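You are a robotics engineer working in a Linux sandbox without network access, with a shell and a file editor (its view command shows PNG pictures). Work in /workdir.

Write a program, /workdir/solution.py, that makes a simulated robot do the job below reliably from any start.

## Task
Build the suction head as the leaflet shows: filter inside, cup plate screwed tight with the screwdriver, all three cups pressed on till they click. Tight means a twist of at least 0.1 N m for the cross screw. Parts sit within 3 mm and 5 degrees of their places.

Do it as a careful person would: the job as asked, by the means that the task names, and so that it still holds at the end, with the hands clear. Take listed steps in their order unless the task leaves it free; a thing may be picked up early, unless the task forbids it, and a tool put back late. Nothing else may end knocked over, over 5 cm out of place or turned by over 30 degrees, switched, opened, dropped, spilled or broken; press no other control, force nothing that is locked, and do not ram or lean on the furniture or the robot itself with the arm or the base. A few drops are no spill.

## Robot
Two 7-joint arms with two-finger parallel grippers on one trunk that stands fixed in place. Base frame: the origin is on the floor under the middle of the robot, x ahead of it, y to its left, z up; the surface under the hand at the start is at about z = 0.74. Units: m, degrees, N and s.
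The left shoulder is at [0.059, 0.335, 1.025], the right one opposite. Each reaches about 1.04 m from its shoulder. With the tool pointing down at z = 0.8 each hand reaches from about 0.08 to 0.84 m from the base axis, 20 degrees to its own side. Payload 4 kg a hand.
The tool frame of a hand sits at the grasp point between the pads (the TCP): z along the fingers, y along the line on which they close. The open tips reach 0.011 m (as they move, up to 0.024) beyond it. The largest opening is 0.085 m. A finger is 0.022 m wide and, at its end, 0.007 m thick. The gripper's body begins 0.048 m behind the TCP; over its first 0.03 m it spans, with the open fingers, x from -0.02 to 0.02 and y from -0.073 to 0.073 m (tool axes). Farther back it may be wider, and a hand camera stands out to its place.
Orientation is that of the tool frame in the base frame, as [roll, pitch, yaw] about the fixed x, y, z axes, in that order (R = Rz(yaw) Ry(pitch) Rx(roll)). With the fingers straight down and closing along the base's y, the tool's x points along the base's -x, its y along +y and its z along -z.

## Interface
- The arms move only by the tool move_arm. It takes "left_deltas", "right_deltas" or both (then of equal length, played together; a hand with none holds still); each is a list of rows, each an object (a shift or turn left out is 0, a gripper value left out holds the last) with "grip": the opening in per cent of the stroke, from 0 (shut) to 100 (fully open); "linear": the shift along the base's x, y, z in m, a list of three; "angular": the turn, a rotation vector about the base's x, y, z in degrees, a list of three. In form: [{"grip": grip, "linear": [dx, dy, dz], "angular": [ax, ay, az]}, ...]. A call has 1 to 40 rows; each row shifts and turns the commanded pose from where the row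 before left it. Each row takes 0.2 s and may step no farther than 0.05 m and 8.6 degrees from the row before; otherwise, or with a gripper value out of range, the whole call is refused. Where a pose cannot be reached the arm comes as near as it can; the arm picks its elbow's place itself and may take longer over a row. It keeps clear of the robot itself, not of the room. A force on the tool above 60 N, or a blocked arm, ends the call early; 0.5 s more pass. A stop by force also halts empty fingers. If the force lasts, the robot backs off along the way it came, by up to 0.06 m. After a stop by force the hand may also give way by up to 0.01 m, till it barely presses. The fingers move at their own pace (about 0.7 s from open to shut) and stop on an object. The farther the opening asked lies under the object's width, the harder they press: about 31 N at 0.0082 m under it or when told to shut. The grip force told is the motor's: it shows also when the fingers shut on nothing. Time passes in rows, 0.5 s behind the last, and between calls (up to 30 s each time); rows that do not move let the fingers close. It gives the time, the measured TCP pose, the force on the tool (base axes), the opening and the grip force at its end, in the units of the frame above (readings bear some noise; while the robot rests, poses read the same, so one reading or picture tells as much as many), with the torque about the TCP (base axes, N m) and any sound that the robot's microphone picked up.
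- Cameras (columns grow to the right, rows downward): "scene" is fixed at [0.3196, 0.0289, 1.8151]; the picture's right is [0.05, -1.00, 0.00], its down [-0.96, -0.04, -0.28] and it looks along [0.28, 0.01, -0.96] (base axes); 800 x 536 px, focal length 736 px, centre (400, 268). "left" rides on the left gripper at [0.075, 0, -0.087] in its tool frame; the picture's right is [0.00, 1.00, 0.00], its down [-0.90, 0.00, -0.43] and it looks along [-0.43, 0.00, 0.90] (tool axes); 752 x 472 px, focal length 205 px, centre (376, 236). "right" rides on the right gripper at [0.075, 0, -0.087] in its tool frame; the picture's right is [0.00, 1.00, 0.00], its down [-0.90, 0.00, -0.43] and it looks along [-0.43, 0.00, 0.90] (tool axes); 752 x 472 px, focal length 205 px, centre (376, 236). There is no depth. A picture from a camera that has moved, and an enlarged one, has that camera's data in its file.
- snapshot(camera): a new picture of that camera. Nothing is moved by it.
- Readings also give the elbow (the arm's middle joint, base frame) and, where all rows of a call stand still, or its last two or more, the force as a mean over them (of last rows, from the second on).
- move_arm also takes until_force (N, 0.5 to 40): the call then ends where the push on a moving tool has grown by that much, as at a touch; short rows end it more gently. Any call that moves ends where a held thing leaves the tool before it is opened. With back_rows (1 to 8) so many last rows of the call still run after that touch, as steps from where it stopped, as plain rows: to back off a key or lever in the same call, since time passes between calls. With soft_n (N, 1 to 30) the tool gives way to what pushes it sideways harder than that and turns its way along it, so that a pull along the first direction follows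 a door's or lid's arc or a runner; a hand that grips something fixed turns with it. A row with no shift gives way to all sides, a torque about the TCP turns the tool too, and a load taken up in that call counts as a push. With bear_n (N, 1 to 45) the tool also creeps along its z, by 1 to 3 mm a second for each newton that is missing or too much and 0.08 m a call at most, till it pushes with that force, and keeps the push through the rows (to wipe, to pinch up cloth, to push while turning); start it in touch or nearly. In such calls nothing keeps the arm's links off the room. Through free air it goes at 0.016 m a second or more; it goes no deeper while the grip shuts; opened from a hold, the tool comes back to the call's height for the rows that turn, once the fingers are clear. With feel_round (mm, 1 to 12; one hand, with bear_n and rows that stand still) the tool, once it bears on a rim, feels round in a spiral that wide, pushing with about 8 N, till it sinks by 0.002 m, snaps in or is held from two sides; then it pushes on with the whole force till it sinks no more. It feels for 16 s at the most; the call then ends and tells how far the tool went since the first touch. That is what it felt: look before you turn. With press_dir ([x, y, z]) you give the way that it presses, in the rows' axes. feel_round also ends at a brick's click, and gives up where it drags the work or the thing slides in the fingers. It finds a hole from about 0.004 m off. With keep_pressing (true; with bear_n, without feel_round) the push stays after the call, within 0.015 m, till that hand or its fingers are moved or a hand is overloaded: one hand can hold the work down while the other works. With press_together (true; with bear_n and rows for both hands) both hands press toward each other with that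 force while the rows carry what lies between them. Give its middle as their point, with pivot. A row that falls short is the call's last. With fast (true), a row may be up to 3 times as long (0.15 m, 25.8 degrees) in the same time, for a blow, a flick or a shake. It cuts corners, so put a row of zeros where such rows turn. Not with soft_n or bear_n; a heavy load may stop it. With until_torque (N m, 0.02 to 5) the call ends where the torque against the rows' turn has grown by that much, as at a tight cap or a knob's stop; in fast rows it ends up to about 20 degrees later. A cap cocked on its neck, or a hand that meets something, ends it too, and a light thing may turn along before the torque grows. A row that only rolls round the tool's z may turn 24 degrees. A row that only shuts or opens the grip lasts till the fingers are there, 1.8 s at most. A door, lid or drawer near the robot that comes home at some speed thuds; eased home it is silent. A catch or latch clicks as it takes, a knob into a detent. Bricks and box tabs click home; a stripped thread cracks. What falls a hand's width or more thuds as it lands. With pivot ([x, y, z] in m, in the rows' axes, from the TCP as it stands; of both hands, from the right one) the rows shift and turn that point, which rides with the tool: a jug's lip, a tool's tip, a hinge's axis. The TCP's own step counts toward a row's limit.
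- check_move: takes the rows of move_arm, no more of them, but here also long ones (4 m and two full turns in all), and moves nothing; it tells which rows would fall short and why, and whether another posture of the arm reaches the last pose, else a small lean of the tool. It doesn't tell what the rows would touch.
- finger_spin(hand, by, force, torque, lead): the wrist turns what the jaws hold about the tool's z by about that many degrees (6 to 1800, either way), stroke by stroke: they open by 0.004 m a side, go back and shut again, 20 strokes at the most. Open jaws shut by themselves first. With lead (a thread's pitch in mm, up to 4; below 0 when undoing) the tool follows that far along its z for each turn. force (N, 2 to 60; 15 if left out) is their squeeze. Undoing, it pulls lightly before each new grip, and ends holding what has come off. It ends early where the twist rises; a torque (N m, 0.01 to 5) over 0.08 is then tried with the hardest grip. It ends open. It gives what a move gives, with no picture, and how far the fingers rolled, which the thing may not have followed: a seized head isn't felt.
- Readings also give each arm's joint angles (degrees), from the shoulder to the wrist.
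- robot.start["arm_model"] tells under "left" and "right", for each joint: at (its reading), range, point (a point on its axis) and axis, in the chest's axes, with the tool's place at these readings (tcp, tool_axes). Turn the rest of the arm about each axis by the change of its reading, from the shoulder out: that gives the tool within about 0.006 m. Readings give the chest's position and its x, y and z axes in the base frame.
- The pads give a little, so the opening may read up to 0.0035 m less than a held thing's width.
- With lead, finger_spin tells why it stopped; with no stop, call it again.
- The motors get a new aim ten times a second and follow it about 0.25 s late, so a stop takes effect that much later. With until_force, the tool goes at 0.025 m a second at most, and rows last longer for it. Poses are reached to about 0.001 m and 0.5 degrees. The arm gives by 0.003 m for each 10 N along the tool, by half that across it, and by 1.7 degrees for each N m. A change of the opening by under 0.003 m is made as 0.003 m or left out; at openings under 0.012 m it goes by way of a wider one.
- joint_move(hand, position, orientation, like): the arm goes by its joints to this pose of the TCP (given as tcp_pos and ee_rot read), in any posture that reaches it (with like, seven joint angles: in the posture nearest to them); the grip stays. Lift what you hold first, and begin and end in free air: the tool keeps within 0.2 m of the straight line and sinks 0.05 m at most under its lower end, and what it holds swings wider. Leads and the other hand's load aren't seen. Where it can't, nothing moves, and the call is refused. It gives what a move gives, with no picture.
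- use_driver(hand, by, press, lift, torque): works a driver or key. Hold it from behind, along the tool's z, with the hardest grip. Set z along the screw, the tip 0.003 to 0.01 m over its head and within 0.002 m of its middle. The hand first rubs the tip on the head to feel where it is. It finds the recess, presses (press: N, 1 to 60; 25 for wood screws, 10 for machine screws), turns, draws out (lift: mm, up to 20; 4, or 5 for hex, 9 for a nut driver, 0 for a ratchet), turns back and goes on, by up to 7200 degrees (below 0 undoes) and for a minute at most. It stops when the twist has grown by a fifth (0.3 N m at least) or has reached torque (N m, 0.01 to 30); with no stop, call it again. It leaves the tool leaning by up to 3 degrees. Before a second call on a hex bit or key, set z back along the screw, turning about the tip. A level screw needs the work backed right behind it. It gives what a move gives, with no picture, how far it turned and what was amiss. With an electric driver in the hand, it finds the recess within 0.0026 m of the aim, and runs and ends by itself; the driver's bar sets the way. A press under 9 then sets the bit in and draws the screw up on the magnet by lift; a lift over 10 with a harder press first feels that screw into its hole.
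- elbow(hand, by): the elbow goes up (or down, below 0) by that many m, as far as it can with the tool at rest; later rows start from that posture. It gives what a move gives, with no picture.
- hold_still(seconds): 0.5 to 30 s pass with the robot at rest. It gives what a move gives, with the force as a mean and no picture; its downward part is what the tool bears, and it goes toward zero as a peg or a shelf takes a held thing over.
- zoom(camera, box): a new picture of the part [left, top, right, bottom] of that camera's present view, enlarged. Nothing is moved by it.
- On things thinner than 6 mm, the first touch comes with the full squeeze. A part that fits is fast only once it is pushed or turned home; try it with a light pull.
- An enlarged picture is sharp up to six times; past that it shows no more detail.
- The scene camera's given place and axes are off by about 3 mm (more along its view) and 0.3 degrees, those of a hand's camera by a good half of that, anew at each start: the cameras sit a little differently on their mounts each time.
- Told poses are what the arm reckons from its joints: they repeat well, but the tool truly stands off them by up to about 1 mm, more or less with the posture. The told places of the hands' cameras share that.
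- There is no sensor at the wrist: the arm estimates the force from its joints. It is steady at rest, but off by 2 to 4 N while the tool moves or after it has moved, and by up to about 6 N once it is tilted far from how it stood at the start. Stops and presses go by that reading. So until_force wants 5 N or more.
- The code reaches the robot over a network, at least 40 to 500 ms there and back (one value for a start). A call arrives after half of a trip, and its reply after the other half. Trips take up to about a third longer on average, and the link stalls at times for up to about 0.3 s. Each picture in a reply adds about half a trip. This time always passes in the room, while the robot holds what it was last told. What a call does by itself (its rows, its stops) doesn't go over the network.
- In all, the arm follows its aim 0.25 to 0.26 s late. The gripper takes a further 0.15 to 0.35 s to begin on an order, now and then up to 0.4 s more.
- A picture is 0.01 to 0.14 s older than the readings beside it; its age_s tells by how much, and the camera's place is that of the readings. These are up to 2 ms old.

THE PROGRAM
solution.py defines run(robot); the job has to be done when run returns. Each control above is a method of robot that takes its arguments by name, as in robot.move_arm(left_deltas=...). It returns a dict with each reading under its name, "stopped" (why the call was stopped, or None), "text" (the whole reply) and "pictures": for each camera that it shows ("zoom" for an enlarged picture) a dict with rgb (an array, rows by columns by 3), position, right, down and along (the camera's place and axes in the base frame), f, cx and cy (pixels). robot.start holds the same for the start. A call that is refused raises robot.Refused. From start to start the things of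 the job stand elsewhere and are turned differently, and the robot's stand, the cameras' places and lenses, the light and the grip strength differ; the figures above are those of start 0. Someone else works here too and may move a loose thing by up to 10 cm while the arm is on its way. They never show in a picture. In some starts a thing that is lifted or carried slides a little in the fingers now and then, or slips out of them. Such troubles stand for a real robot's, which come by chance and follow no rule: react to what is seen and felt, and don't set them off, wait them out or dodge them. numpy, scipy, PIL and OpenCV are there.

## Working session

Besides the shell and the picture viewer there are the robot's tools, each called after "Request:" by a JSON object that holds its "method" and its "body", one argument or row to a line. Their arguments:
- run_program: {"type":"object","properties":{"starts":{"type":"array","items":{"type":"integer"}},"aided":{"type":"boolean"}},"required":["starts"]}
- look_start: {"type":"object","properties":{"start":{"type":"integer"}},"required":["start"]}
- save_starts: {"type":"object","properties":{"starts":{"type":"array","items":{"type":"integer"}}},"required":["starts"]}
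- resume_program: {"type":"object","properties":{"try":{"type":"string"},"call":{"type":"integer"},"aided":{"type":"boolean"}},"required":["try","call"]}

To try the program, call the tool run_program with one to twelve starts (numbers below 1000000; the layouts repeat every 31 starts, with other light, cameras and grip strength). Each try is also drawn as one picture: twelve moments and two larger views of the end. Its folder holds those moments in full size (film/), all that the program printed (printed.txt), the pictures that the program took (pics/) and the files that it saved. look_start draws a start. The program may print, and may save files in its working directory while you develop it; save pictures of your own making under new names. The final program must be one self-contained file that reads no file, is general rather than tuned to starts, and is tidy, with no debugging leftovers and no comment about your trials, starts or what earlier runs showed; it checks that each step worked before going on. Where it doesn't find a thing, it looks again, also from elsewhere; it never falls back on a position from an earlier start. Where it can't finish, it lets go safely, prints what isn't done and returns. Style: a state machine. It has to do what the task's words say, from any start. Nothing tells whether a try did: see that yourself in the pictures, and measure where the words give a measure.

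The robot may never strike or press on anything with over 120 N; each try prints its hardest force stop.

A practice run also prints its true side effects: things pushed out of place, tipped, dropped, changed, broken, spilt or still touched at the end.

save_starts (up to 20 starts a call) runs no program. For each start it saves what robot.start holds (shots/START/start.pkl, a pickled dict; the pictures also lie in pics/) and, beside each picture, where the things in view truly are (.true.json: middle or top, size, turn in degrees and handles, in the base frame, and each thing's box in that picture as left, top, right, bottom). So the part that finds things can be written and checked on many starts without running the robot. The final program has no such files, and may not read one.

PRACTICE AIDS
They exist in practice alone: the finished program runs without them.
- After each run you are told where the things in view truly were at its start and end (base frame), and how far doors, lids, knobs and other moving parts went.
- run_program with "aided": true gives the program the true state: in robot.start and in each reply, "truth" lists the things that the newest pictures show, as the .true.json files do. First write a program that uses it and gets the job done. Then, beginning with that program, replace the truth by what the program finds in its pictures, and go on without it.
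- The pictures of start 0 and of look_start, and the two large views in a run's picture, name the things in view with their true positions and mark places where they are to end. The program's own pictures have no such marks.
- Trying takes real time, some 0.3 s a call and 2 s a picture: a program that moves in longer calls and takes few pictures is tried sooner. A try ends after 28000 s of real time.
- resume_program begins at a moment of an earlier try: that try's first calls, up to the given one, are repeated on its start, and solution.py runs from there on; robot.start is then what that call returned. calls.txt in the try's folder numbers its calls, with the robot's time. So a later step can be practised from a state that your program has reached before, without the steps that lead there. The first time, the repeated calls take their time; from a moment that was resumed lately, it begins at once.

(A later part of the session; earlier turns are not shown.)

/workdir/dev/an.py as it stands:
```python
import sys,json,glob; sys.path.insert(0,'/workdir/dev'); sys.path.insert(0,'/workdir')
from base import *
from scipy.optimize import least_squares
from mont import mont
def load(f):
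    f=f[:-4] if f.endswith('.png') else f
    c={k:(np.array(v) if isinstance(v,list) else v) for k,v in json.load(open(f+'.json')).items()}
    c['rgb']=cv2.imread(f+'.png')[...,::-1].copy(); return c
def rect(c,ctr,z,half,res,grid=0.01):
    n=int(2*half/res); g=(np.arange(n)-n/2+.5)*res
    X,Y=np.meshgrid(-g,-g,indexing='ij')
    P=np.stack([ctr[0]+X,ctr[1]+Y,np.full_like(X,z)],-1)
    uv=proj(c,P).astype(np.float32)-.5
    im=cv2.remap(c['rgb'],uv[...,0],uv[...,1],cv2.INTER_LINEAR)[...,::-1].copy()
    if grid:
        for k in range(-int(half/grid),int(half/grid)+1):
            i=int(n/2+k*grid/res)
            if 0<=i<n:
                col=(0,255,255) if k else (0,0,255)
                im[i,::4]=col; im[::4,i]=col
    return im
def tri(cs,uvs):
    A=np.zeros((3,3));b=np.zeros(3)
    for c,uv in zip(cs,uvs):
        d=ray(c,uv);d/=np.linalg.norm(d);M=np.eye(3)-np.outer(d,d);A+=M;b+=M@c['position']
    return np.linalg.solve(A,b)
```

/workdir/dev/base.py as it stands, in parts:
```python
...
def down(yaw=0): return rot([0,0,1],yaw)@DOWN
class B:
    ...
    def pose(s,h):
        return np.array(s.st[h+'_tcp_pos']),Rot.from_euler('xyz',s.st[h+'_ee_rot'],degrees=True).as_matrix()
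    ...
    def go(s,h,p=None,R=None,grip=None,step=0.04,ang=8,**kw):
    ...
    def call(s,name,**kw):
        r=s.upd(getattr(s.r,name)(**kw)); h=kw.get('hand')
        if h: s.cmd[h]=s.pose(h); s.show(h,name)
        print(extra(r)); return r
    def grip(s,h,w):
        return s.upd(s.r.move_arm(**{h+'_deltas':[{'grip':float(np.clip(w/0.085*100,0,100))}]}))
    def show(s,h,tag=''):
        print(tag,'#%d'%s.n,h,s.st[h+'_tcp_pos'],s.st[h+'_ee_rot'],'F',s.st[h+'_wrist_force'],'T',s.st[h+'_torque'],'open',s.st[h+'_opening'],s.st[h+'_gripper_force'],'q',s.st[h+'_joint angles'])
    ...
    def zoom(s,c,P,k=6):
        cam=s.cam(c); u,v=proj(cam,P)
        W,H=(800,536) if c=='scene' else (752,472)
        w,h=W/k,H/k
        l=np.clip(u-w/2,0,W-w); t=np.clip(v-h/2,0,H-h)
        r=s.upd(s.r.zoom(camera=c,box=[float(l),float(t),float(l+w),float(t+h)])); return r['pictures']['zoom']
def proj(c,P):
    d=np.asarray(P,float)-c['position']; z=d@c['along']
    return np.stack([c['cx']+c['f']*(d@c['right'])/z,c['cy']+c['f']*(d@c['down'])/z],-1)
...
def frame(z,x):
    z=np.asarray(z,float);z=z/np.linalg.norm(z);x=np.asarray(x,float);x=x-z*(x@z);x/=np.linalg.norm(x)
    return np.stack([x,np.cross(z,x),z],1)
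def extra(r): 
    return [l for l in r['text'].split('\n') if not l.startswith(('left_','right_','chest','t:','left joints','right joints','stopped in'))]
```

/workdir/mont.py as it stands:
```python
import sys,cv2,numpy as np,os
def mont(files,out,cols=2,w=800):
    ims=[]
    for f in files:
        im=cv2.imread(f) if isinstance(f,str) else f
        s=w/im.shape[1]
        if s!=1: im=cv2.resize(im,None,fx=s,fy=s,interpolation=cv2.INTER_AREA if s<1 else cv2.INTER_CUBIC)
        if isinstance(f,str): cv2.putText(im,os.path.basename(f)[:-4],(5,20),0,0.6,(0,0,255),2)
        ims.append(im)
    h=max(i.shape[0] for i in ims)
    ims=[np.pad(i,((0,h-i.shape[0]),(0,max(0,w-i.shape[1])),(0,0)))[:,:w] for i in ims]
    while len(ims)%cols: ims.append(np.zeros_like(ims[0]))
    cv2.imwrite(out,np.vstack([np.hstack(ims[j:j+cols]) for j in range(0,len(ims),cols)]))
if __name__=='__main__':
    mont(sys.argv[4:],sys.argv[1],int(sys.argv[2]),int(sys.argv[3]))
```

Request:
{"method": "resume_program", "body": {
  "try": "runs/007_start0",
  "call": 34,
  "aided": true
}}

```text
start 0: the program crashed; ended at 66 s after 14 calls; force stops 0; side effects: sh screw0 is still touched; picture: runs/008_start0/film.png
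truly, at the start (base frame, m): air filter middle [0.667, 0.181, 0.759], turned -29.0 degrees; cup plate middle [0.606, 0.457, 0.755], turned -56.0 degrees; cross screw middle [0.722, -0.047, 0.744], turned -29.0 degrees; cross screw middle [0.665, -0.007, 0.744], turned 11.0 degrees; suction cup middle [0.644, -0.278, 0.758], turned 31.0 degrees; suction cup middle [0.727, 0.158, 0.758], turned 92.0 degrees; suction cup middle [0.705, -0.194, 0.758], turned -172.0 degrees; cross screwdriver middle [0.551, -0.128, 0.755], turned -81.0 degrees
truly, at the end (base frame, m): cup plate middle [0.585, 0.09, 0.83], turned -90.0 degrees; cross screw middle [0.45, 0.0, 0.915], turned -50.0 degrees; cross screw middle [0.665, -0.007, 0.744], turned 11.0 degrees; suction cup middle [0.644, -0.278, 0.758], turned 31.0 degrees; suction cup middle [0.727, 0.158, 0.758], turned 92.0 degrees; suction cup middle [0.705, -0.194, 0.758], turned -172.0 degrees; cross screwdriver middle [0.551, -0.128, 0.755], turned -81.0 degrees
 #1 right [0.7238, -0.0575, 0.8006] [179.9, 0.0, 91.6] F [1.8, 1.0, -0.4] T [-0.28, 0.29, 0.05] open 0.0173 0.0 q [19.1, 75.2, -20.9, 20.9, 20.3, 85.1, 65.1]
STOPPED stopped in row 11 (right hand): the force on the tool changed by as much as was asked; the commanded pose now 
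touch #3 right [0.7243, -0.0577, 0.7644] [179.9, 0.0, 91.5] F [1.3, -0.5, 0.0] T [0.03, 0.18, 0.01] open 0.0173 0.3 q [18.7, 77.0, -20.5, 23.7, 20.3, 80.6, 64.6]
 #4 right [0.7242, -0.0576, 0.7644] [179.9, 0.0, 92.1] F [1.4, 0.6, -1.0] T [-0.09, 0.15, -0.02] open 0.0173 0.1 q [18.7, 76.9, -20.6, 23.8, 20.4, 80.6, 65.1]
grip #6 right [0.7243, -0.0576, 0.7645] [179.8, 0.0, 92.1] F [1.4, 0.5, -1.3] T [-0.08, 0.15, -0.02] open 0.0048 27.7 q [18.7, 76.9, -20.6, 23.8, 20.3, 80.6, 65.1]
 #8 right [0.7251, -0.0581, 0.8633] [179.9, -0.1, 92.0] F [1.0, 0.2, -0.9] T [0.02, 0.1, 0.27] open 0.0048 28.0 q [20.9, 75.1, -20.1, 8.8, 19.5, 96.4, 68.2]
 #9 right [0.4498, -0.0221, 0.9219] [179.7, -45.0, 90.5] F [2.2, 0.0, 1.3] T [0.08, 0.13, 0.4] open 0.0045 27.8 q [-25.4, 45.8, -59.9, 111.4, -8.9, 24.3, 79.2]
 #13 left [0.4499, 0.0289, 0.9644] [179.8, 32.9, 89.9] F [-1.7, -3.2, 1.1] T [0.24, 0.01, 0.25] open 0.0243 0.1 q [14.7, 22.6, -5.4, 104.6, -40.0, 48.3, -83.3]
Traceback (most recent call last):
  File "solution.py", line 27, in run
    b.zoom(L,M,6); b.zoom('scene',M,6)
                   ~~~~~~^^^^^^^^^^^^^
  File "/workdir/dev/base.py", line 53, in zoom
    cam=s.cam(c); u,v=proj(cam,P)
  File "/workdir/dev/base.py", line 49, in cam
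    if c=='scene': return s.r.start['pictures']['scene']
                          ~~~~~~~~~~~~~~~~~~~~~^^^^^^^^^
KeyError: 'scene'
```

```bash
cd /workdir; tail -2 runs/008_start0/calls.txt; sed -i "s|if c=='scene': return s.r.start\['pictures'\]\['scene'\]|if c=='scene': return pickle.load(open('/workdir/shots/0/start.pkl','rb'))['pictures']['scene']|" dev/base.py; cat > solution.py <<'EOF'
import sys; sys.path.insert(0,'/workdir/dev')
from base import *
def run(robot):
    b=B(robot); L='left'; Rr='right'
    H=np.array([0.600,0.090,0.815])
    a=np.radians(45); M=np.array([0.45,0,0.92])
    RG=frame([0,np.sin(a),-np.cos(a)],[0,1,1])
    h=RG@[np.cos(np.radians(12)),0,-np.sin(np.radians(12))]
    RL=frame(-h,[0,1,0])
    b.zoom(L,M,6); b.zoom('scene',M,6)
    b.go(L,M+h*(0.0237+0.0005),RL,step=0.005); b.show(L)
    b.zoom(L,M,6); b.zoom(Rr,M,6)
    b.grip(L,0); b.show(L,'closed'); b.show(Rr)
    b.zoom(Rr,M,6)
    b.grip(Rr,0.02)
    b.go(L,M+h*(0.0237+0.04),RL,step=0.01); b.show(L)
    p,R=b.pose(L); b.zoom(L,p+R@[0,0,0.03],6); b.zoom(Rr,p+R@[0,0,0.03],6)
    b.go(Rr,[0.42,-0.25,1.0],down(-90))
    hole=H+[0,0.035,0.008]
    b.go(L,hole+[0,0,0.09],down(270)); b.show(L)
    b.go(L,hole+[0,0,0.0237+0.0155+0.003],down(270),step=0.01); b.show(L)
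    b.zoom(L,hole,6)
    r=b.go(L,hole+[0,0,0.0237],down(270),step=0.0015,until_force=5); b.show(L,'ins')
    b.zoom(L,hole,6)
    r=b.grip(L,0.018); print(extra(r))
    b.go(L,hole+[0,0,0.07],down(270),step=0.01); b.zoom(L,hole,6)
EOF
```

```text
47 66.1 s move_arm
48 66.2 s zoom
```

Request:
{"method": "resume_program", "body": {
  "try": "runs/008_start0",
  "call": 47,
  "aided": true
}}

```text
start 0: the program ran to its end; ended at 83 s after 20 calls; force stops 0; side effects: none; picture: runs/009_start0/film.png
truly, at the start (base frame, m): air filter middle [0.667, 0.181, 0.759], turned -29.0 degrees; cup plate middle [0.606, 0.457, 0.755], turned -56.0 degrees; cross screw middle [0.722, -0.047, 0.744], turned -29.0 degrees; cross screw middle [0.665, -0.007, 0.744], turned 11.0 degrees; suction cup middle [0.644, -0.278, 0.758], turned 31.0 degrees; suction cup middle [0.727, 0.158, 0.758], turned 92.0 degrees; suction cup middle [0.705, -0.194, 0.758], turned -172.0 degrees; cross screwdriver middle [0.551, -0.128, 0.755], turned -81.0 degrees
truly, at the end (base frame, m): cup plate middle [0.585, 0.09, 0.83], turned -90.0 degrees; cross screw middle [0.6, 0.121, 0.826], turned -52.0 degrees; cross screw middle [0.665, -0.007, 0.744], turned 11.0 degrees; suction cup middle [0.644, -0.278, 0.758], turned 31.0 degrees; suction cup middle [0.727, 0.158, 0.758], turned 92.0 degrees; suction cup middle [0.705, -0.194, 0.758], turned -172.0 degrees; cross screwdriver middle [0.551, -0.128, 0.755], turned -81.0 degrees; leaflet middle [0.891, 0.059, 0.873], turned -93.0 degrees
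 #3 left [0.4495, 0.0135, 0.9395] [-179.6, 33.1, 90.2] F [-2.0, -2.3, 0.8] T [0.31, 0.0, 0.48] open 0.0243 0.0 q [15.8, 25.7, -6.4, 105.4, -41.9, 44.5, -82.0]
closed #6 left [0.45, 0.0139, 0.9399] [-179.7, 33.1, 90.3] F [-1.5, -2.0, 0.7] T [0.22, -0.1, 0.5] open 0.0104 31.0 q [15.8, 25.6, -6.4, 105.4, -41.9, 44.4, -82.1]
 #6 right [0.4498, -0.0223, 0.9217] [179.7, -45.0, 90.5] F [0.8, 0.2, 0.4] T [0.09, 0.14, 0.27] open 0.0045 27.5 q [-25.5, 45.9, -59.9, 111.5, -8.9, 24.2, 79.2]
 #9 left [0.4496, 0.0354, 0.9729] [-179.7, 33.1, 90.3] F [-0.8, -1.9, 0.0] T [0.21, -0.08, 0.11] open 0.0104 30.6 q [14.0, 21.9, -5.0, 104.0, -39.7, 50.4, -83.6]
 #13 left [0.5999, 0.126, 0.9132] [-179.6, 0.2, 90.1] F [-0.3, 0.5, 0.3] T [-0.2, -0.07, -0.01] open 0.0104 30.4 q [26.3, 42.7, 11.8, 68.5, -8.8, 70.0, -104.7]
 #14 left [0.5997, 0.1256, 0.8652] [-180.0, 0.1, 90.1] F [-0.1, -0.2, 1.5] T [-0.07, 0.06, 0.09] open 0.0104 30.6 q [26.6, 45.3, 11.6, 72.9, -9.4, 62.7, -104.1]
STOPPED stopped in row 5 (left hand): the force on the tool changed by as much as was asked; the commanded pose now li
ins #16 left [0.5995, 0.1257, 0.8606] [-180.0, 0.1, 90.1] F [-0.4, -0.1, 2.2] T [-0.06, 0.14, 0.11] open 0.0104 30.5 q [26.6, 45.6, 11.6, 73.1, -9.5, 62.1, -104.1]
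[]
```

```bash
cd /workdir; P=runs/009_start0/pics; python3 mont.py v/a.png 4 450 $(ls runs/008_start0/pics/*zoom.png | tail -4 | head -3) $(ls $P/*zoom.png | tail -10)
```

```text
(no output)
```

View /workdir/v/a.png

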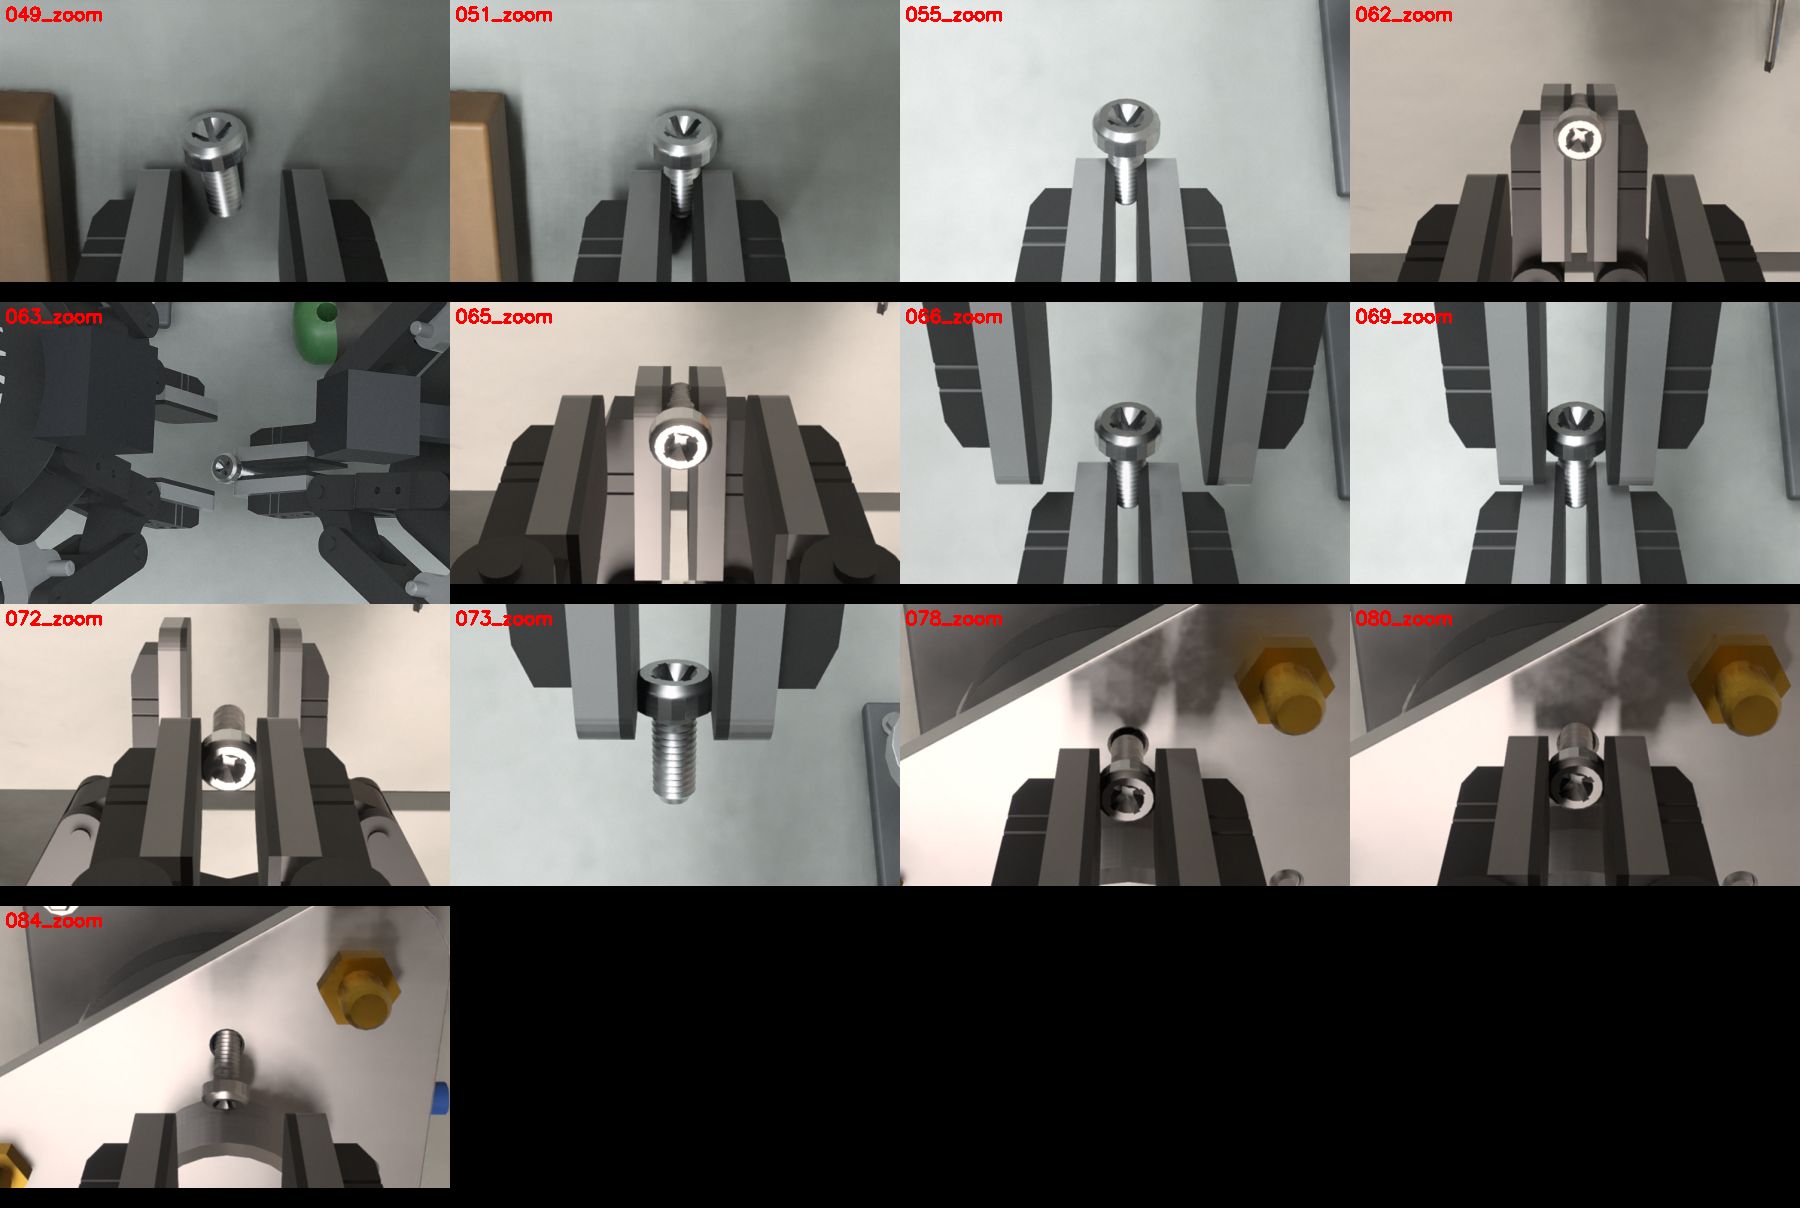

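```bash
cd /workdir; tail -8 runs/009_start0/calls.txt; cat > solution.py <<'EOF'
import sys; sys.path.insert(0,'/workdir/dev')
from base import *
def run(robot):
    b=B(robot); L='left'; Rr='right'
    H=np.array([0.600,0.090,0.815])
    hole=H+[0,0.035,0.008]
    p=hole+[0,-0.0018,0]
    b.go(L,p+[0,0,0.0237+0.0155+0.003],down(270),step=0.01); b.show(L)
    r=b.go(L,p+[0,0,0.0237],down(270),step=0.0015,until_force=5); b.show(L,'ins')
    b.zoom(L,hole,6)
    r=b.grip(L,0.018); print(extra(r))
    b.go(L,hole+[0,0,0.07],down(270),step=0.01); b.zoom(L,hole,6)
    b.go(L,hole+[0,-0.075,0.05],down(270),step=0.02); b.zoom(L,hole+[0,0,0.012],6)
    b.go(L,[0.45,0.25,1.05],down(270),grip=0.06)
    # driver
    c=np.array([0.551,-0.128,0.7555]); u=np.array([np.cos(np.radians(-81)),np.sin(np.radians(-81)),0]) # toward tip
    g=c-u*0.020
    R=frame([0,0,-1],-u)
    b.go(Rr,[*g[:2],0.85],R,grip=0.05)
    b.go(Rr,[*g[:2],0.745+0.023],R,step=0.02); b.grip(Rr,0); b.show(Rr,'drv')
    b.go(Rr,[*g[:2],0.88],R); b.show(Rr)
    p,R=b.pose(Rr); b.zoom(Rr,p+R@[0.02,0,0.01],2)
    a=np.radians(45); M=np.array([0.45,0,0.97])
    RG=frame([0,np.sin(a),-np.cos(a)],[0,1,1])
    b.go(Rr,M-RG@[0,0,0.0125],RG); b.show(Rr)
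    h=RG[:,0]; RL=frame(-h,[0,1,0])
    end=M+h*0.082
    b.go(L,end+h*0.05,RL); b.zoom(L,M,3); b.zoom('scene',M,3)
    b.go(L,end-h*0.030,RL,step=0.02); b.show(L); b.zoom(L,M,3)
    b.grip(L,0); b.show(L,'closed'); b.show(Rr)
    b.grip(Rr,0.05)
    p,R=b.pose(Rr); b.go(Rr,p-R[:,2]*0.08,R); b.show(L)
    b.zoom(Rr,M,1.5)
    p,R=b.pose(L); b.zoom(L,p+R@[0,0,0.17],6); b.zoom(Rr,p+R@[0,0,0.17],6); b.zoom('scene',p+R@[0,0,0.17],6)
    b.go(Rr,[0.42,-0.25,1.0],down(-90))
    b.go(L,[0.45,0.1,1.05],down(180))
    b.go(L,hole+[0,0,0.21],down(90)); b.show(L)
    p,R=b.pose(L); b.zoom(L,p+R@[0,0,0.17],6); b.zoom(Rr,p+R@[0,0,0.17],6)
EOF
```

```text
60 76.5 s move_arm
61 78.0 s move_arm
62 78.1 s zoom
63 79.8 s move_arm
64 79.9 s zoom
65 81.1 s move_arm
66 82.5 s move_arm
67 82.6 s zoom
```

Request:
{"method": "resume_program", "body": {
  "try": "runs/009_start0",
  "call": 62,
  "aided": true
}}

```text
start 0: the program ran to its end; ended at 115 s after 32 calls; force stops 0; side effects: none; picture: runs/010_start0/film.png
truly, at the start (base frame, m): air filter middle [0.667, 0.181, 0.759], turned -29.0 degrees; cup plate middle [0.606, 0.457, 0.755], turned -56.0 degrees; cross screw middle [0.722, -0.047, 0.744], turned -29.0 degrees; cross screw middle [0.665, -0.007, 0.744], turned 11.0 degrees; suction cup middle [0.644, -0.278, 0.758], turned 31.0 degrees; suction cup middle [0.727, 0.158, 0.758], turned 92.0 degrees; suction cup middle [0.705, -0.194, 0.758], turned -172.0 degrees; cross screwdriver middle [0.551, -0.128, 0.755], turned -81.0 degrees
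truly, at the end (base frame, m): cup plate middle [0.585, 0.09, 0.83], turned -90.0 degrees; cross screw middle [0.6, 0.125, 0.824], turned -59.0 degrees; cross screw middle [0.665, -0.007, 0.744], turned 11.0 degrees; suction cup middle [0.644, -0.278, 0.758], turned 31.0 degrees; suction cup middle [0.727, 0.158, 0.758], turned 92.0 degrees; suction cup middle [0.705, -0.194, 0.758], turned -172.0 degrees; cross screwdriver middle [0.542, -0.133, 0.755], turned -76.0 degrees; leaflet middle [0.891, 0.059, 0.873], turned -93.0 degrees
 #1 left [0.5998, 0.1233, 0.8648] [-180.0, 0.1, 90.1] F [-0.7, 0.4, 0.5] T [-0.05, 0.07, -0.03] open 0.0104 30.9 q [26.8, 45.5, 11.6, 72.6, -9.4, 62.8, -104.4]
STOPPED stopped in row 11 (left hand): the force on the tool changed by as much as was asked; the commanded pose now l
ins #2 left [0.5999, 0.1229, 0.8522] [-180.0, 0.1, 90.1] F [0.2, 0.7, 2.2] T [-0.24, 0.26, 0.21] open 0.0104 30.6 q [26.8, 46.4, 11.5, 73.4, -9.6, 61.2, -104.2]
[]
resync [ 0.0013 -0.0014  0.0041] []
drv #12 right [0.5476, -0.1097, 0.7694] [180.0, 0.1, 98.9] F [-0.2, 0.0, 2.8] T [-0.12, 0.05, 0.01] open 0.0275 30.5 q [6.8, 53.3, -31.3, 86.2, 33.1, 50.0, 49.5]
STOPPED stopped in row 3 (right hand): the held thing left the tool; the commanded pose is now the measured one
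 #13 right [0.5468, -0.1072, 0.8769] [-179.6, -0.2, 99.0] F [1.0, -0.5, -0.4] T [0.1, -0.02, 0.13] open 0.0 22.3 q [4.1, 45.4, -37.3, 80.5, 28.3, 63.9, 53.3]
 #15 right [0.4505, -0.0077, 0.9779] [179.8, -44.9, 90.4] F [1.4, -0.3, 1.5] T [-0.1, 0.13, 0.15] open 0.0 22.7 q [-27.6, 43.4, -68.4, 106.8, 0.0, 31.0, 65.0]
 #19 left [0.4495, 0.0365, 1.0062] [180.0, 45.1, 89.6] F [-0.8, -1.2, -0.1] T [-0.07, 0.02, 0.23] open 0.06 0.2 q [15.3, 20.8, 6.2, 107.2, -57.3, 59.7, -65.0]
closed #21 left [0.45, 0.0368, 1.0065] [179.9, 45.1, 89.5] F [-1.0, -2.0, 1.2] T [0.24, -0.03, 0.25] open 0.0 25.2 q [15.3, 20.8, 6.3, 107.2, -57.2, 59.7, -65.0]
 #21 right [0.4504, -0.0078, 0.9779] [179.8, -44.9, 90.4] F [1.5, 0.0, 1.3] T [-0.09, 0.1, 0.15] open 0.0 22.8 q [-27.6, 43.3, -68.4, 106.8, 0.0, 31.0, 65.0]
 #23 left [0.4498, 0.0367, 1.0065] [180.0, 45.1, 89.6] F [-1.0, -2.4, 2.2] T [0.3, -0.08, 0.15] open 0.0 25.0 q [15.3, 20.8, 6.2, 107.2, -57.3, 59.7, -65.0]
 #30 left [0.6005, 0.1252, 1.0323] [179.9, 0.0, -90.5] F [-0.4, 0.4, 1.7] T [-0.26, 0.18, 0.05] open 0.0 25.3 q [13.5, 40.1, -16.8, 52.5, 10.6, 88.8, 63.8]
```

```bash
cd /workdir; P=runs/010_start0; ls $P/film; sed -n 70,78p $P/calls.txt; python3 mont.py v/a.png 3 600 $(ls $P/pics/*zoom.png | tail -13 | head -4) $P/film/0[89]*
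```

```text
00_64s.png
01_70s.png
02_75s.png
03_75s.png
04_82s.png
05_89s.png
06_95s.png
07_101s.png
08_106s.png
09_106s.png
10_115s.png
11_115s.png
70 86.6 s zoom
71 89.0 s move_arm
72 91.8 s move_arm
73 93.4 s move_arm
74 94.6 s move_arm
75 96.0 s move_arm
76 96.1 s zoom
77 98.7 s move_arm
78 100.6 s move_arm
```

View /workdir/v/a.png

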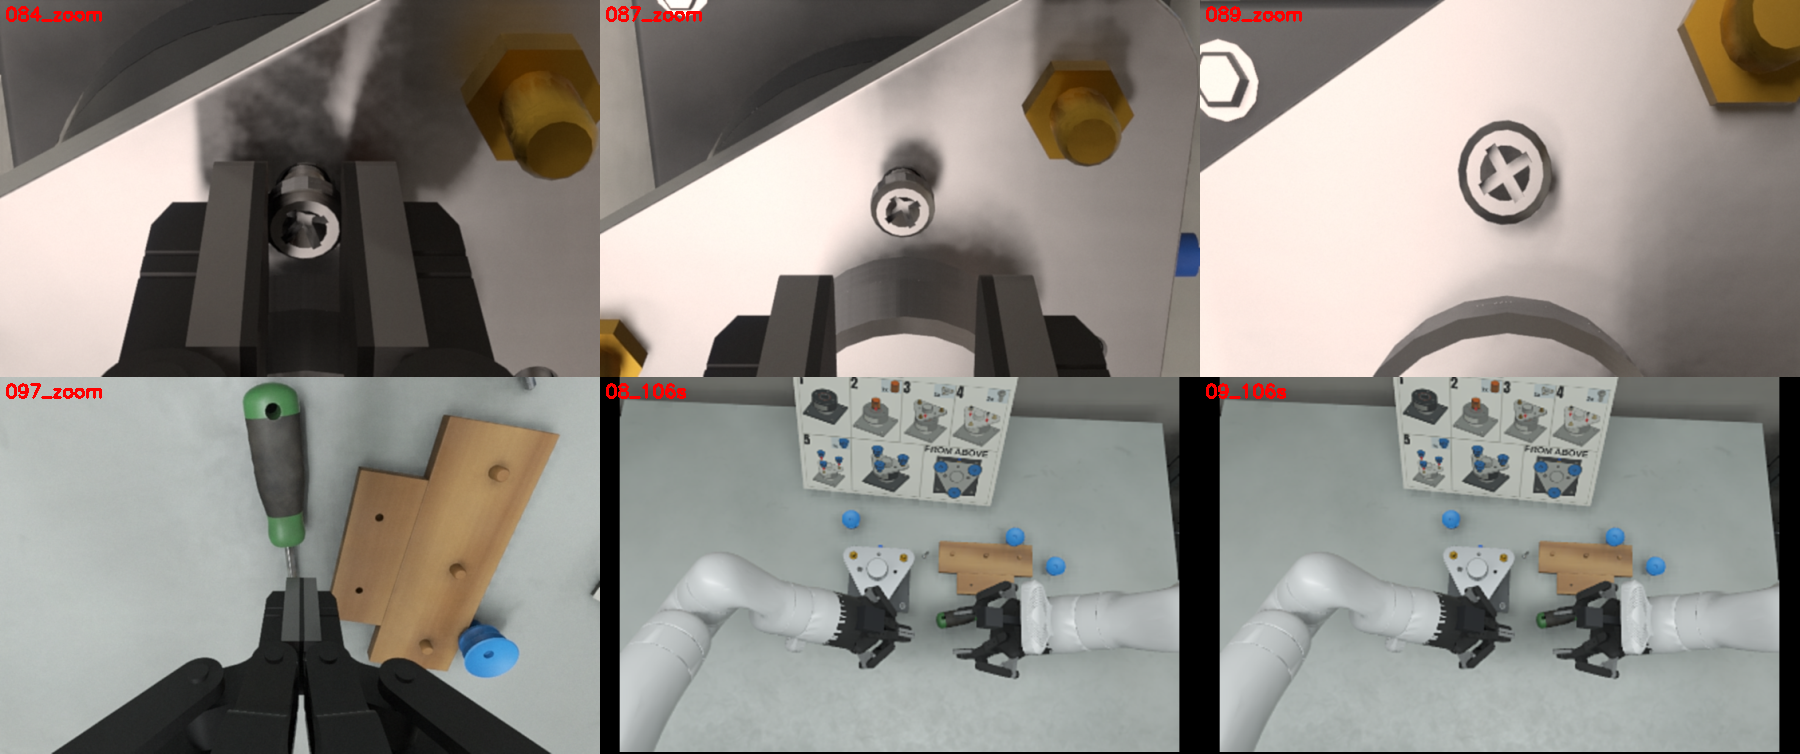

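```bash
cd /workdir; cat > solution.py <<'EOF'
import sys; sys.path.insert(0,'/workdir/dev')
from base import *
def run(robot):
    b=B(robot); L='left'; Rr='right'
    H=np.array([0.600,0.090,0.815])
    hole=H+[0,0.035,0.008]
    c=np.array([0.551,-0.128,0.7555]); u=np.array([np.cos(np.radians(-81)),np.sin(np.radians(-81)),0]) # toward tip
    g=c-u*0.044
    R=frame([0,0,-1],-u)
    b.go(Rr,[*g[:2],0.85],R,grip=0.044)
    b.go(Rr,[*g[:2],0.743+0.023],R,step=0.02); b.show(Rr); b.grip(Rr,0); b.show(Rr,'drv')
    b.go(Rr,[*g[:2],0.88],R); b.show(Rr)
    p,R=b.pose(Rr); b.zoom(Rr,p+R@[0.02,0,0.01],2)
    a=np.radians(45); M=np.array([0.45,0,0.97])
    RG=frame([0,np.sin(a),-np.cos(a)],[0,1,1])
    b.go(Rr,M-RG@[0,0,0.0105],RG); b.show(Rr)
    h=RG[:,0]; RL=frame(-h,[0,1,0])
    end=M+h*0.058
    b.go(L,end+h*0.05,RL); b.zoom(L,M,3); b.zoom('scene',M,3)
    b.go(L,end-h*0.020,RL,step=0.02); b.show(L); b.zoom(L,M,3)
    b.grip(L,0); b.show(L,'closed'); b.show(Rr)
    b.grip(Rr,0.05)
    p,R=b.pose(Rr); b.go(Rr,p-R[:,2]*0.08,R); b.show(L)
    b.zoom(Rr,M,1.5)
    p,R=b.pose(L); b.zoom(L,p+R@[0,0,0.184],6); b.zoom(Rr,p+R@[0,0,0.184],6); b.zoom('scene',p+R@[0,0,0.184],6)
    b.go(Rr,[0.42,-0.25,1.0],down(-90))
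    b.go(L,[0.45,0.1,1.05],down(180))
    b.go(L,hole+[0,0,0.22],down(90)); b.show(L)
    p,R=b.pose(L); b.zoom(L,p+R@[0,0,0.184],6); b.zoom(Rr,p+R@[0,0,0.184],6)
EOF
```

```text
(no output)
```

Request:
{"method": "resume_program", "body": {
  "try": "runs/010_start0",
  "call": 71,
  "aided": true
}}

```text
start 0: the program ran to its end; ended at 115 s after 23 calls; force stops 0; side effects: sh driver is still touched; picture: runs/011_start0/film.png
truly, at the start (base frame, m): air filter middle [0.667, 0.181, 0.759], turned -29.0 degrees; cup plate middle [0.606, 0.457, 0.755], turned -56.0 degrees; cross screw middle [0.722, -0.047, 0.744], turned -29.0 degrees; cross screw middle [0.665, -0.007, 0.744], turned 11.0 degrees; suction cup middle [0.644, -0.278, 0.758], turned 31.0 degrees; suction cup middle [0.727, 0.158, 0.758], turned 92.0 degrees; suction cup middle [0.705, -0.194, 0.758], turned -172.0 degrees; cross screwdriver middle [0.551, -0.128, 0.755], turned -81.0 degrees
truly, at the end (base frame, m): cup plate middle [0.585, 0.09, 0.83], turned -90.0 degrees; cross screw middle [0.6, 0.125, 0.824], turned -59.0 degrees; cross screw middle [0.665, -0.007, 0.744], turned 11.0 degrees; suction cup middle [0.644, -0.278, 0.758], turned 31.0 degrees; suction cup middle [0.727, 0.158, 0.758], turned 92.0 degrees; suction cup middle [0.705, -0.194, 0.758], turned -172.0 degrees; cross screwdriver middle [0.6, 0.125, 0.961], turned 175.0 degrees; leaflet middle [0.891, 0.059, 0.873], turned -93.0 degrees
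 #2 right [0.5438, -0.0861, 0.7662] [179.8, 0.0, 99.0] F [0.4, -0.3, 0.4] T [0.13, 0.13, 0.12] open 0.044 0.0 q [9.4, 54.2, -31.2, 84.9, 33.3, 50.2, 47.3]
drv #3 right [0.5438, -0.0861, 0.7663] [179.8, 0.0, 99.0] F [0.5, -0.6, 0.0] T [0.16, 0.1, 0.1] open 0.0333 30.8 q [9.4, 54.1, -31.2, 85.0, 33.3, 50.1, 47.3]
 #4 right [0.5438, -0.0859, 0.8796] [-180.0, -0.1, 99.0] F [1.0, -0.2, -0.7] T [0.03, -0.03, -0.11] open 0.0333 30.6 q [6.8, 45.6, -36.9, 79.3, 28.3, 64.3, 51.4]
 #6 right [0.4491, -0.0078, 0.977] [-180.0, -44.8, 89.7] F [1.0, -0.6, 0.4] T [0.17, 0.01, 0.16] open 0.0333 31.2 q [-27.7, 43.2, -68.5, 107.2, 0.2, 30.5, 64.2]
 #10 left [0.4502, 0.0268, 0.9961] [-179.9, 44.6, 89.9] F [-1.5, -2.9, 0.0] T [0.15, -0.06, 0.21] open 0.06 0.1 q [16.0, 21.8, 5.1, 107.5, -57.8, 57.3, -65.3]
closed #12 left [0.4501, 0.0268, 0.9959] [180.0, 44.6, 89.9] F [-1.4, -2.7, 0.1] T [0.11, -0.09, 0.23] open 0.0336 31.0 q [16.0, 21.8, 5.0, 107.6, -57.9, 57.2, -65.2]
 #12 right [0.4493, -0.0078, 0.9767] [-180.0, -44.8, 89.8] F [1.3, 0.5, 0.1] T [-0.01, 0.06, 0.17] open 0.0333 31.0 q [-27.7, 43.3, -68.4, 107.2, 0.3, 30.5, 64.2]
 #14 left [0.4498, 0.0268, 0.9956] [-179.9, 44.5, 89.9] F [-1.1, -2.7, 0.0] T [0.06, 0.11, 0.17] open 0.0336 31.0 q [16.0, 21.8, 5.1, 107.6, -57.8, 57.2, -65.3]
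 #21 left [0.6007, 0.1247, 1.0423] [-179.9, -0.2, -90.1] F [0.1, -0.5, 0.4] T [-0.21, 0.16, 0.03] open 0.0336 31.0 q [13.6, 39.8, -16.9, 51.2, 10.6, 90.0, 63.5]
```

```bash
cd /workdir; P=runs/011_start0; tail -1 $P/calls.txt; python3 mont.py v/a.png 4 450 $(ls $P/pics/*zoom.png | tail -10)
```

```text
94 115.3 s zoom
```

View /workdir/v/a.png

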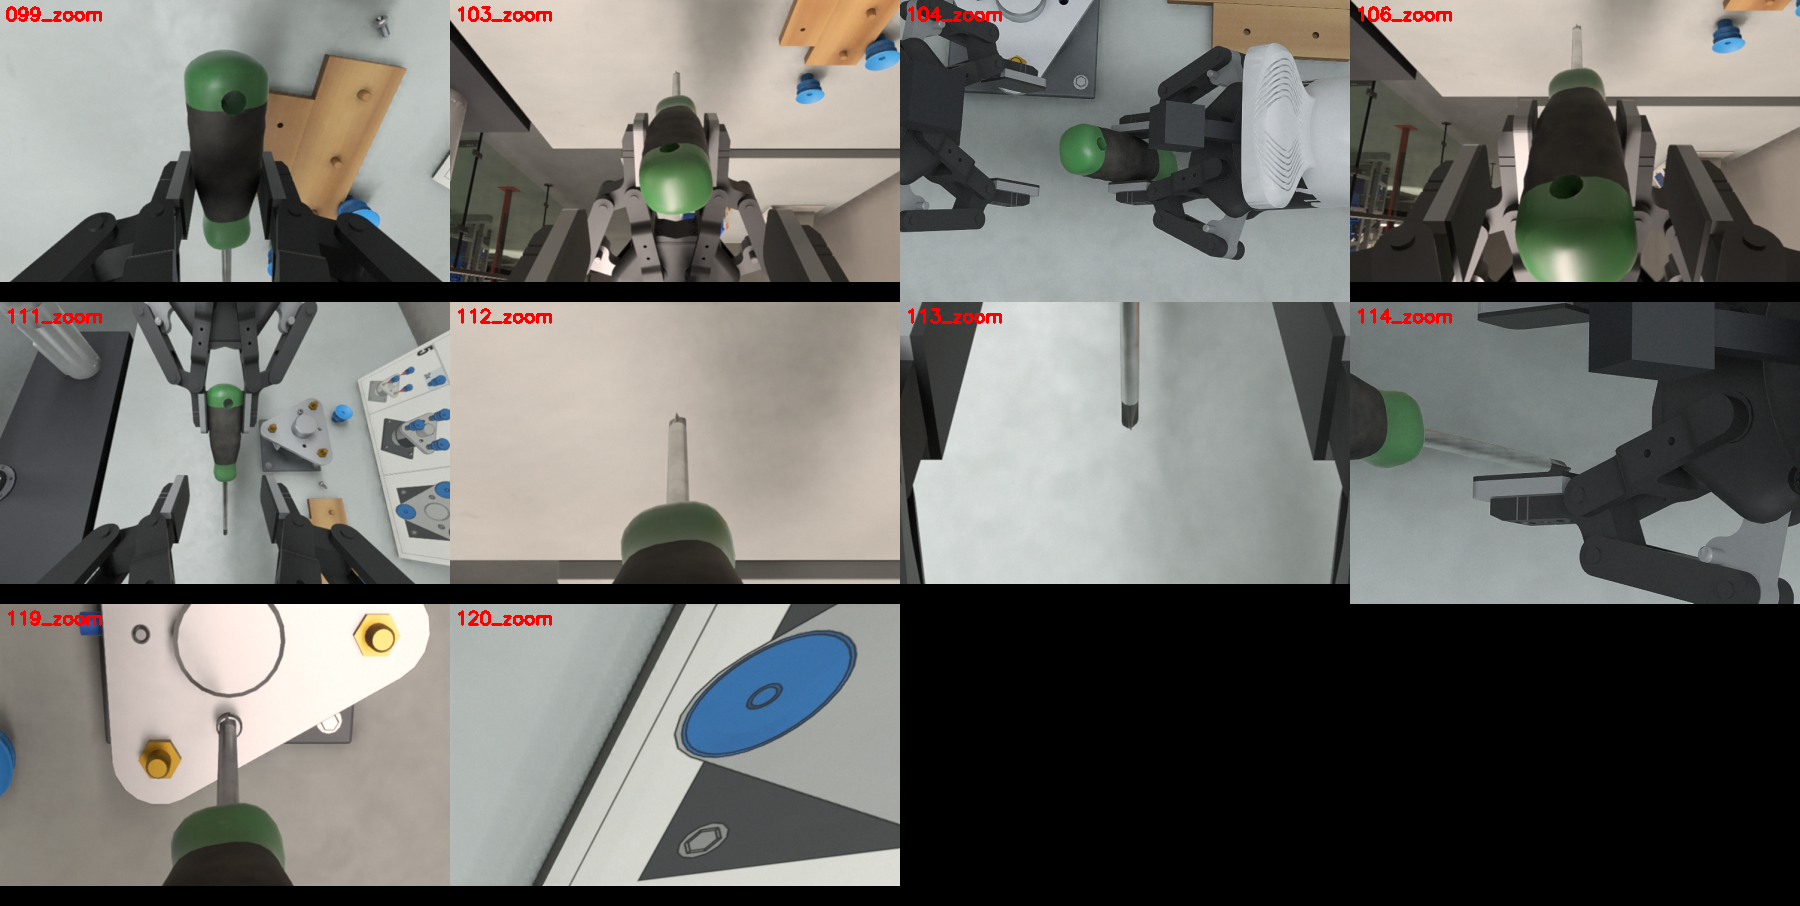

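```bash
cd /workdir; cat > solution.py <<'EOF'
import sys; sys.path.insert(0,'/workdir/dev')
from base import *
def run(robot):
    b=B(robot); L='left'; Rr='right'
    H=np.array([0.600,0.090,0.815])
    hole=H+[0,0.035,0.008]
    b.go(Rr,[0.50,-0.07,0.88],frame([0.3,0.6,-0.8],[-0.3,-0.6,0]),grip=0.085)
    b.go(L,[0.6005,0.1247,1.0225],down(90),step=0.005); b.show(L)
    b.zoom(Rr,hole+[0,0,0.01],6)
    for i in range(4):
        t0=time.time()
        r=b.call('use_driver',hand=L,by=3600,press=10,lift=4,torque=0.25); print(r['t'],time.time()-t0,[k for k in r if not k.startswith(('left','right','chest'))])
        b.zoom(Rr,hole+[0,0,0.01],6); b.zoom(L,hole+[0,0,0.01],6)
        if r['stopped']: break
EOF
```

```text
(no output)
```

Request:
{"method": "resume_program", "body": {
  "try": "runs/011_start0",
  "call": 94,
  "aided": true
}}

```text
start 0: the program ran to its end; ended at 178 s after 6 calls; force stops 0; side effects: sh driver is still touched; picture: runs/012_start0/film.png
truly, at the start (base frame, m): air filter middle [0.667, 0.181, 0.759], turned -29.0 degrees; cup plate middle [0.606, 0.457, 0.755], turned -56.0 degrees; cross screw middle [0.722, -0.047, 0.744], turned -29.0 degrees; cross screw middle [0.665, -0.007, 0.744], turned 11.0 degrees; suction cup middle [0.644, -0.278, 0.758], turned 31.0 degrees; suction cup middle [0.727, 0.158, 0.758], turned 92.0 degrees; suction cup middle [0.705, -0.194, 0.758], turned -172.0 degrees; cross screwdriver middle [0.551, -0.128, 0.755], turned -81.0 degrees
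truly, at the end (base frame, m): cup plate middle [0.585, 0.09, 0.83], turned -90.0 degrees; cross screw middle [0.6, 0.125, 0.823], turned -130.0 degrees; cross screw middle [0.665, -0.007, 0.744], turned 11.0 degrees; suction cup middle [0.644, -0.278, 0.758], turned 31.0 degrees; suction cup middle [0.727, 0.158, 0.758], turned 92.0 degrees; suction cup middle [0.705, -0.194, 0.758], turned -172.0 degrees; cross screwdriver middle [0.588, 0.133, 0.929], turned 2.0 degrees; leaflet middle [0.891, 0.059, 0.873], turned -93.0 degrees
 #2 left [0.5998, 0.1259, 1.0226] [-179.9, -0.2, -90.0] F [0.1, 0.6, -0.4] T [-0.1, 0.06, 0.24] open 0.0336 30.8 q [13.2, 39.9, -16.9, 54.7, 10.6, 86.6, 63.1]
STOPPED it turns freely and follows no thread
use_driver #4 left [0.5817, 0.1325, 1.0098] [-179.0, 2.4, -166.5] F [-0.1, 0.4, -1.2] T [-0.04, 0.08, -0.13] open 0.0336 30.4 q [17.3, 34.2, -6.9, 66.0, 4.6, 77.5, 142.7]
['turned: 383.0', 'stopped: it turns freely and follows no thread']
178.2 26.46158742904663 ['stopped', 'text', 't', 'turned', 'truth', 'pictures']
```

```bash
cd /workdir; P=runs/012_start0; tail -6 $P/calls.txt; ls $P/film; python3 mont.py v/a.png 3 600 $(ls $P/pics/*zoom.png | tail -3)
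```

```text
95 120.1 s move_arm
96 121.5 s move_arm
97 121.6 s zoom
98 178.2 s use_driver
99 178.2 s zoom
100 178.4 s zoom
00_87s.png
01_92s.png
02_92s.png
03_97s.png
04_103s.png
05_109s.png
06_109s.png
07_115s.png
08_121s.png
09_178s.png
10_178s.png
11_178s.png
```

View /workdir/v/a.png

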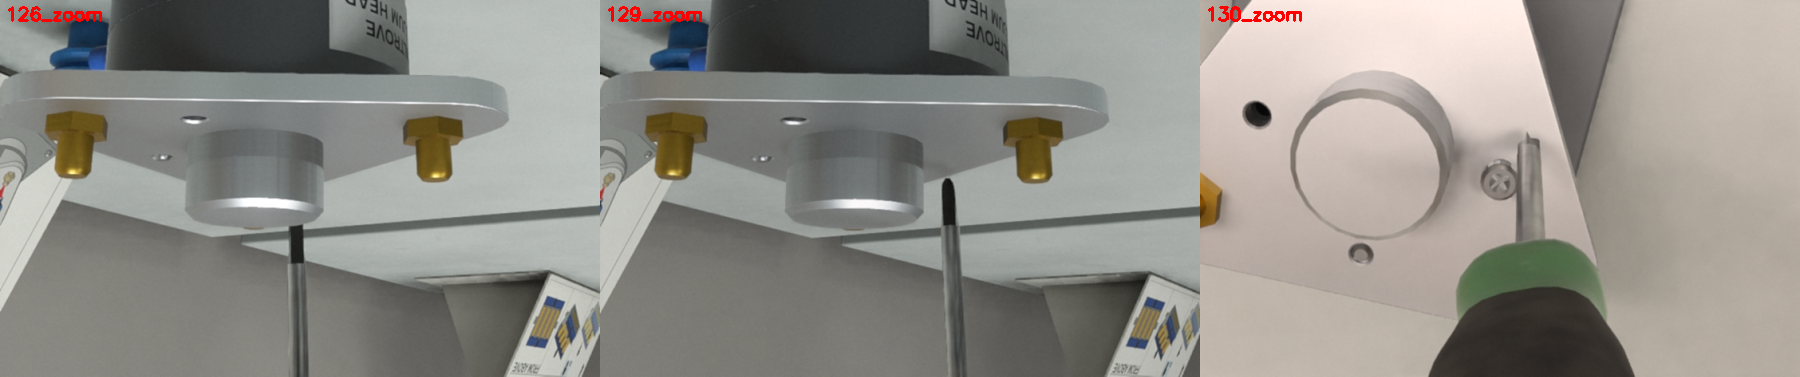

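```bash
cd /workdir/dev; cat > m5.py <<'EOF'
from an import *
def cor(c,x=np.array([-0.0003,0.0015,0.0005,-0.0011,-0.0013,0.0025])):
    R=np.stack([c['right'],c['down'],c['along']],1)
    c2=dict(c); c2['position']=c['position']+R@x[:3]; R2=R@Rot.from_rotvec(x[3:]).as_matrix()
    c2['right'],c2['down'],c2['along']=R2.T; return c2
a=cor(load('/workdir/runs/011_start0/pics/112_zoom')); b=cor(load('/workdir/runs/011_start0/pics/119_zoom'));c=cor(load('/workdir/runs/012_start0/pics/130_zoom'))
out=[]
for k,ctr in((a,(378,195)),(b,(380,195)),(c,(530,185))):
    im=k['rgb'][ctr[1]-50:ctr[1]+50,ctr[0]-70:ctr[0]+70,::-1]; im=cv2.resize(im,None,fx=4,fy=4,interpolation=cv2.INTER_CUBIC)
    for i in range(0,560,40): im[::6,i]=(0,255,255)
    for i in range(0,400,40): im[i,::6]=(0,255,255)
    out.append(im)
mont(out,'/workdir/v/a.png',3,560)
for k,(p,e) in((a,([0.4498,0.0368,0.9956],[-179.9,44.5,89.9])),(b,([0.6007,0.1247,1.0423],[-179.9,-0.2,-90.1]))):
    R=Rot.from_euler('xyz',e,degrees=True).as_matrix(); print(proj(k,np.array(p)+R@[0,0,0.183]))
print(proj(b,[0.6,0.125,0.8345]))
EOF
python3 m5.py
```

```text
[378.8887 205.6665]
[375.7913 228.3299]
[380.1346 205.2603]
```

View /workdir/v/a.png

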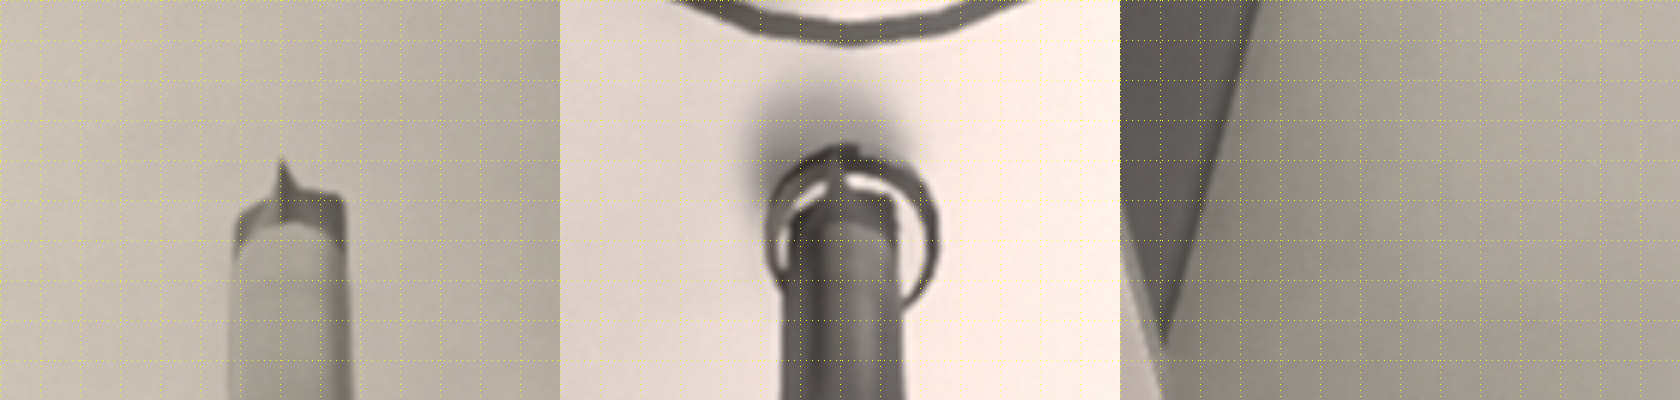

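```bash
cd /workdir; cat > solution.py <<'EOF'
import sys; sys.path.insert(0,'/workdir/dev')
from base import *
def run(robot):
    b=B(robot); L='left'; Rr='right'
    b.go(L,[0.45,0.0,1.0],down(90))
    b.go(Rr,[0.45,-0.15,0.86],frame([0,0.94,-0.34],[0,0,1]),grip=0.085); b.show(Rr)
    for yaw in (90,180,270):
        b.go(L,[0.45,0.0,1.0],down(yaw)); b.show(L)
        b.zoom(Rr,[0.45,0,0.92],2); b.zoom(Rr,[0.45,0,0.83],6)
EOF
```

```text
(no output)
```

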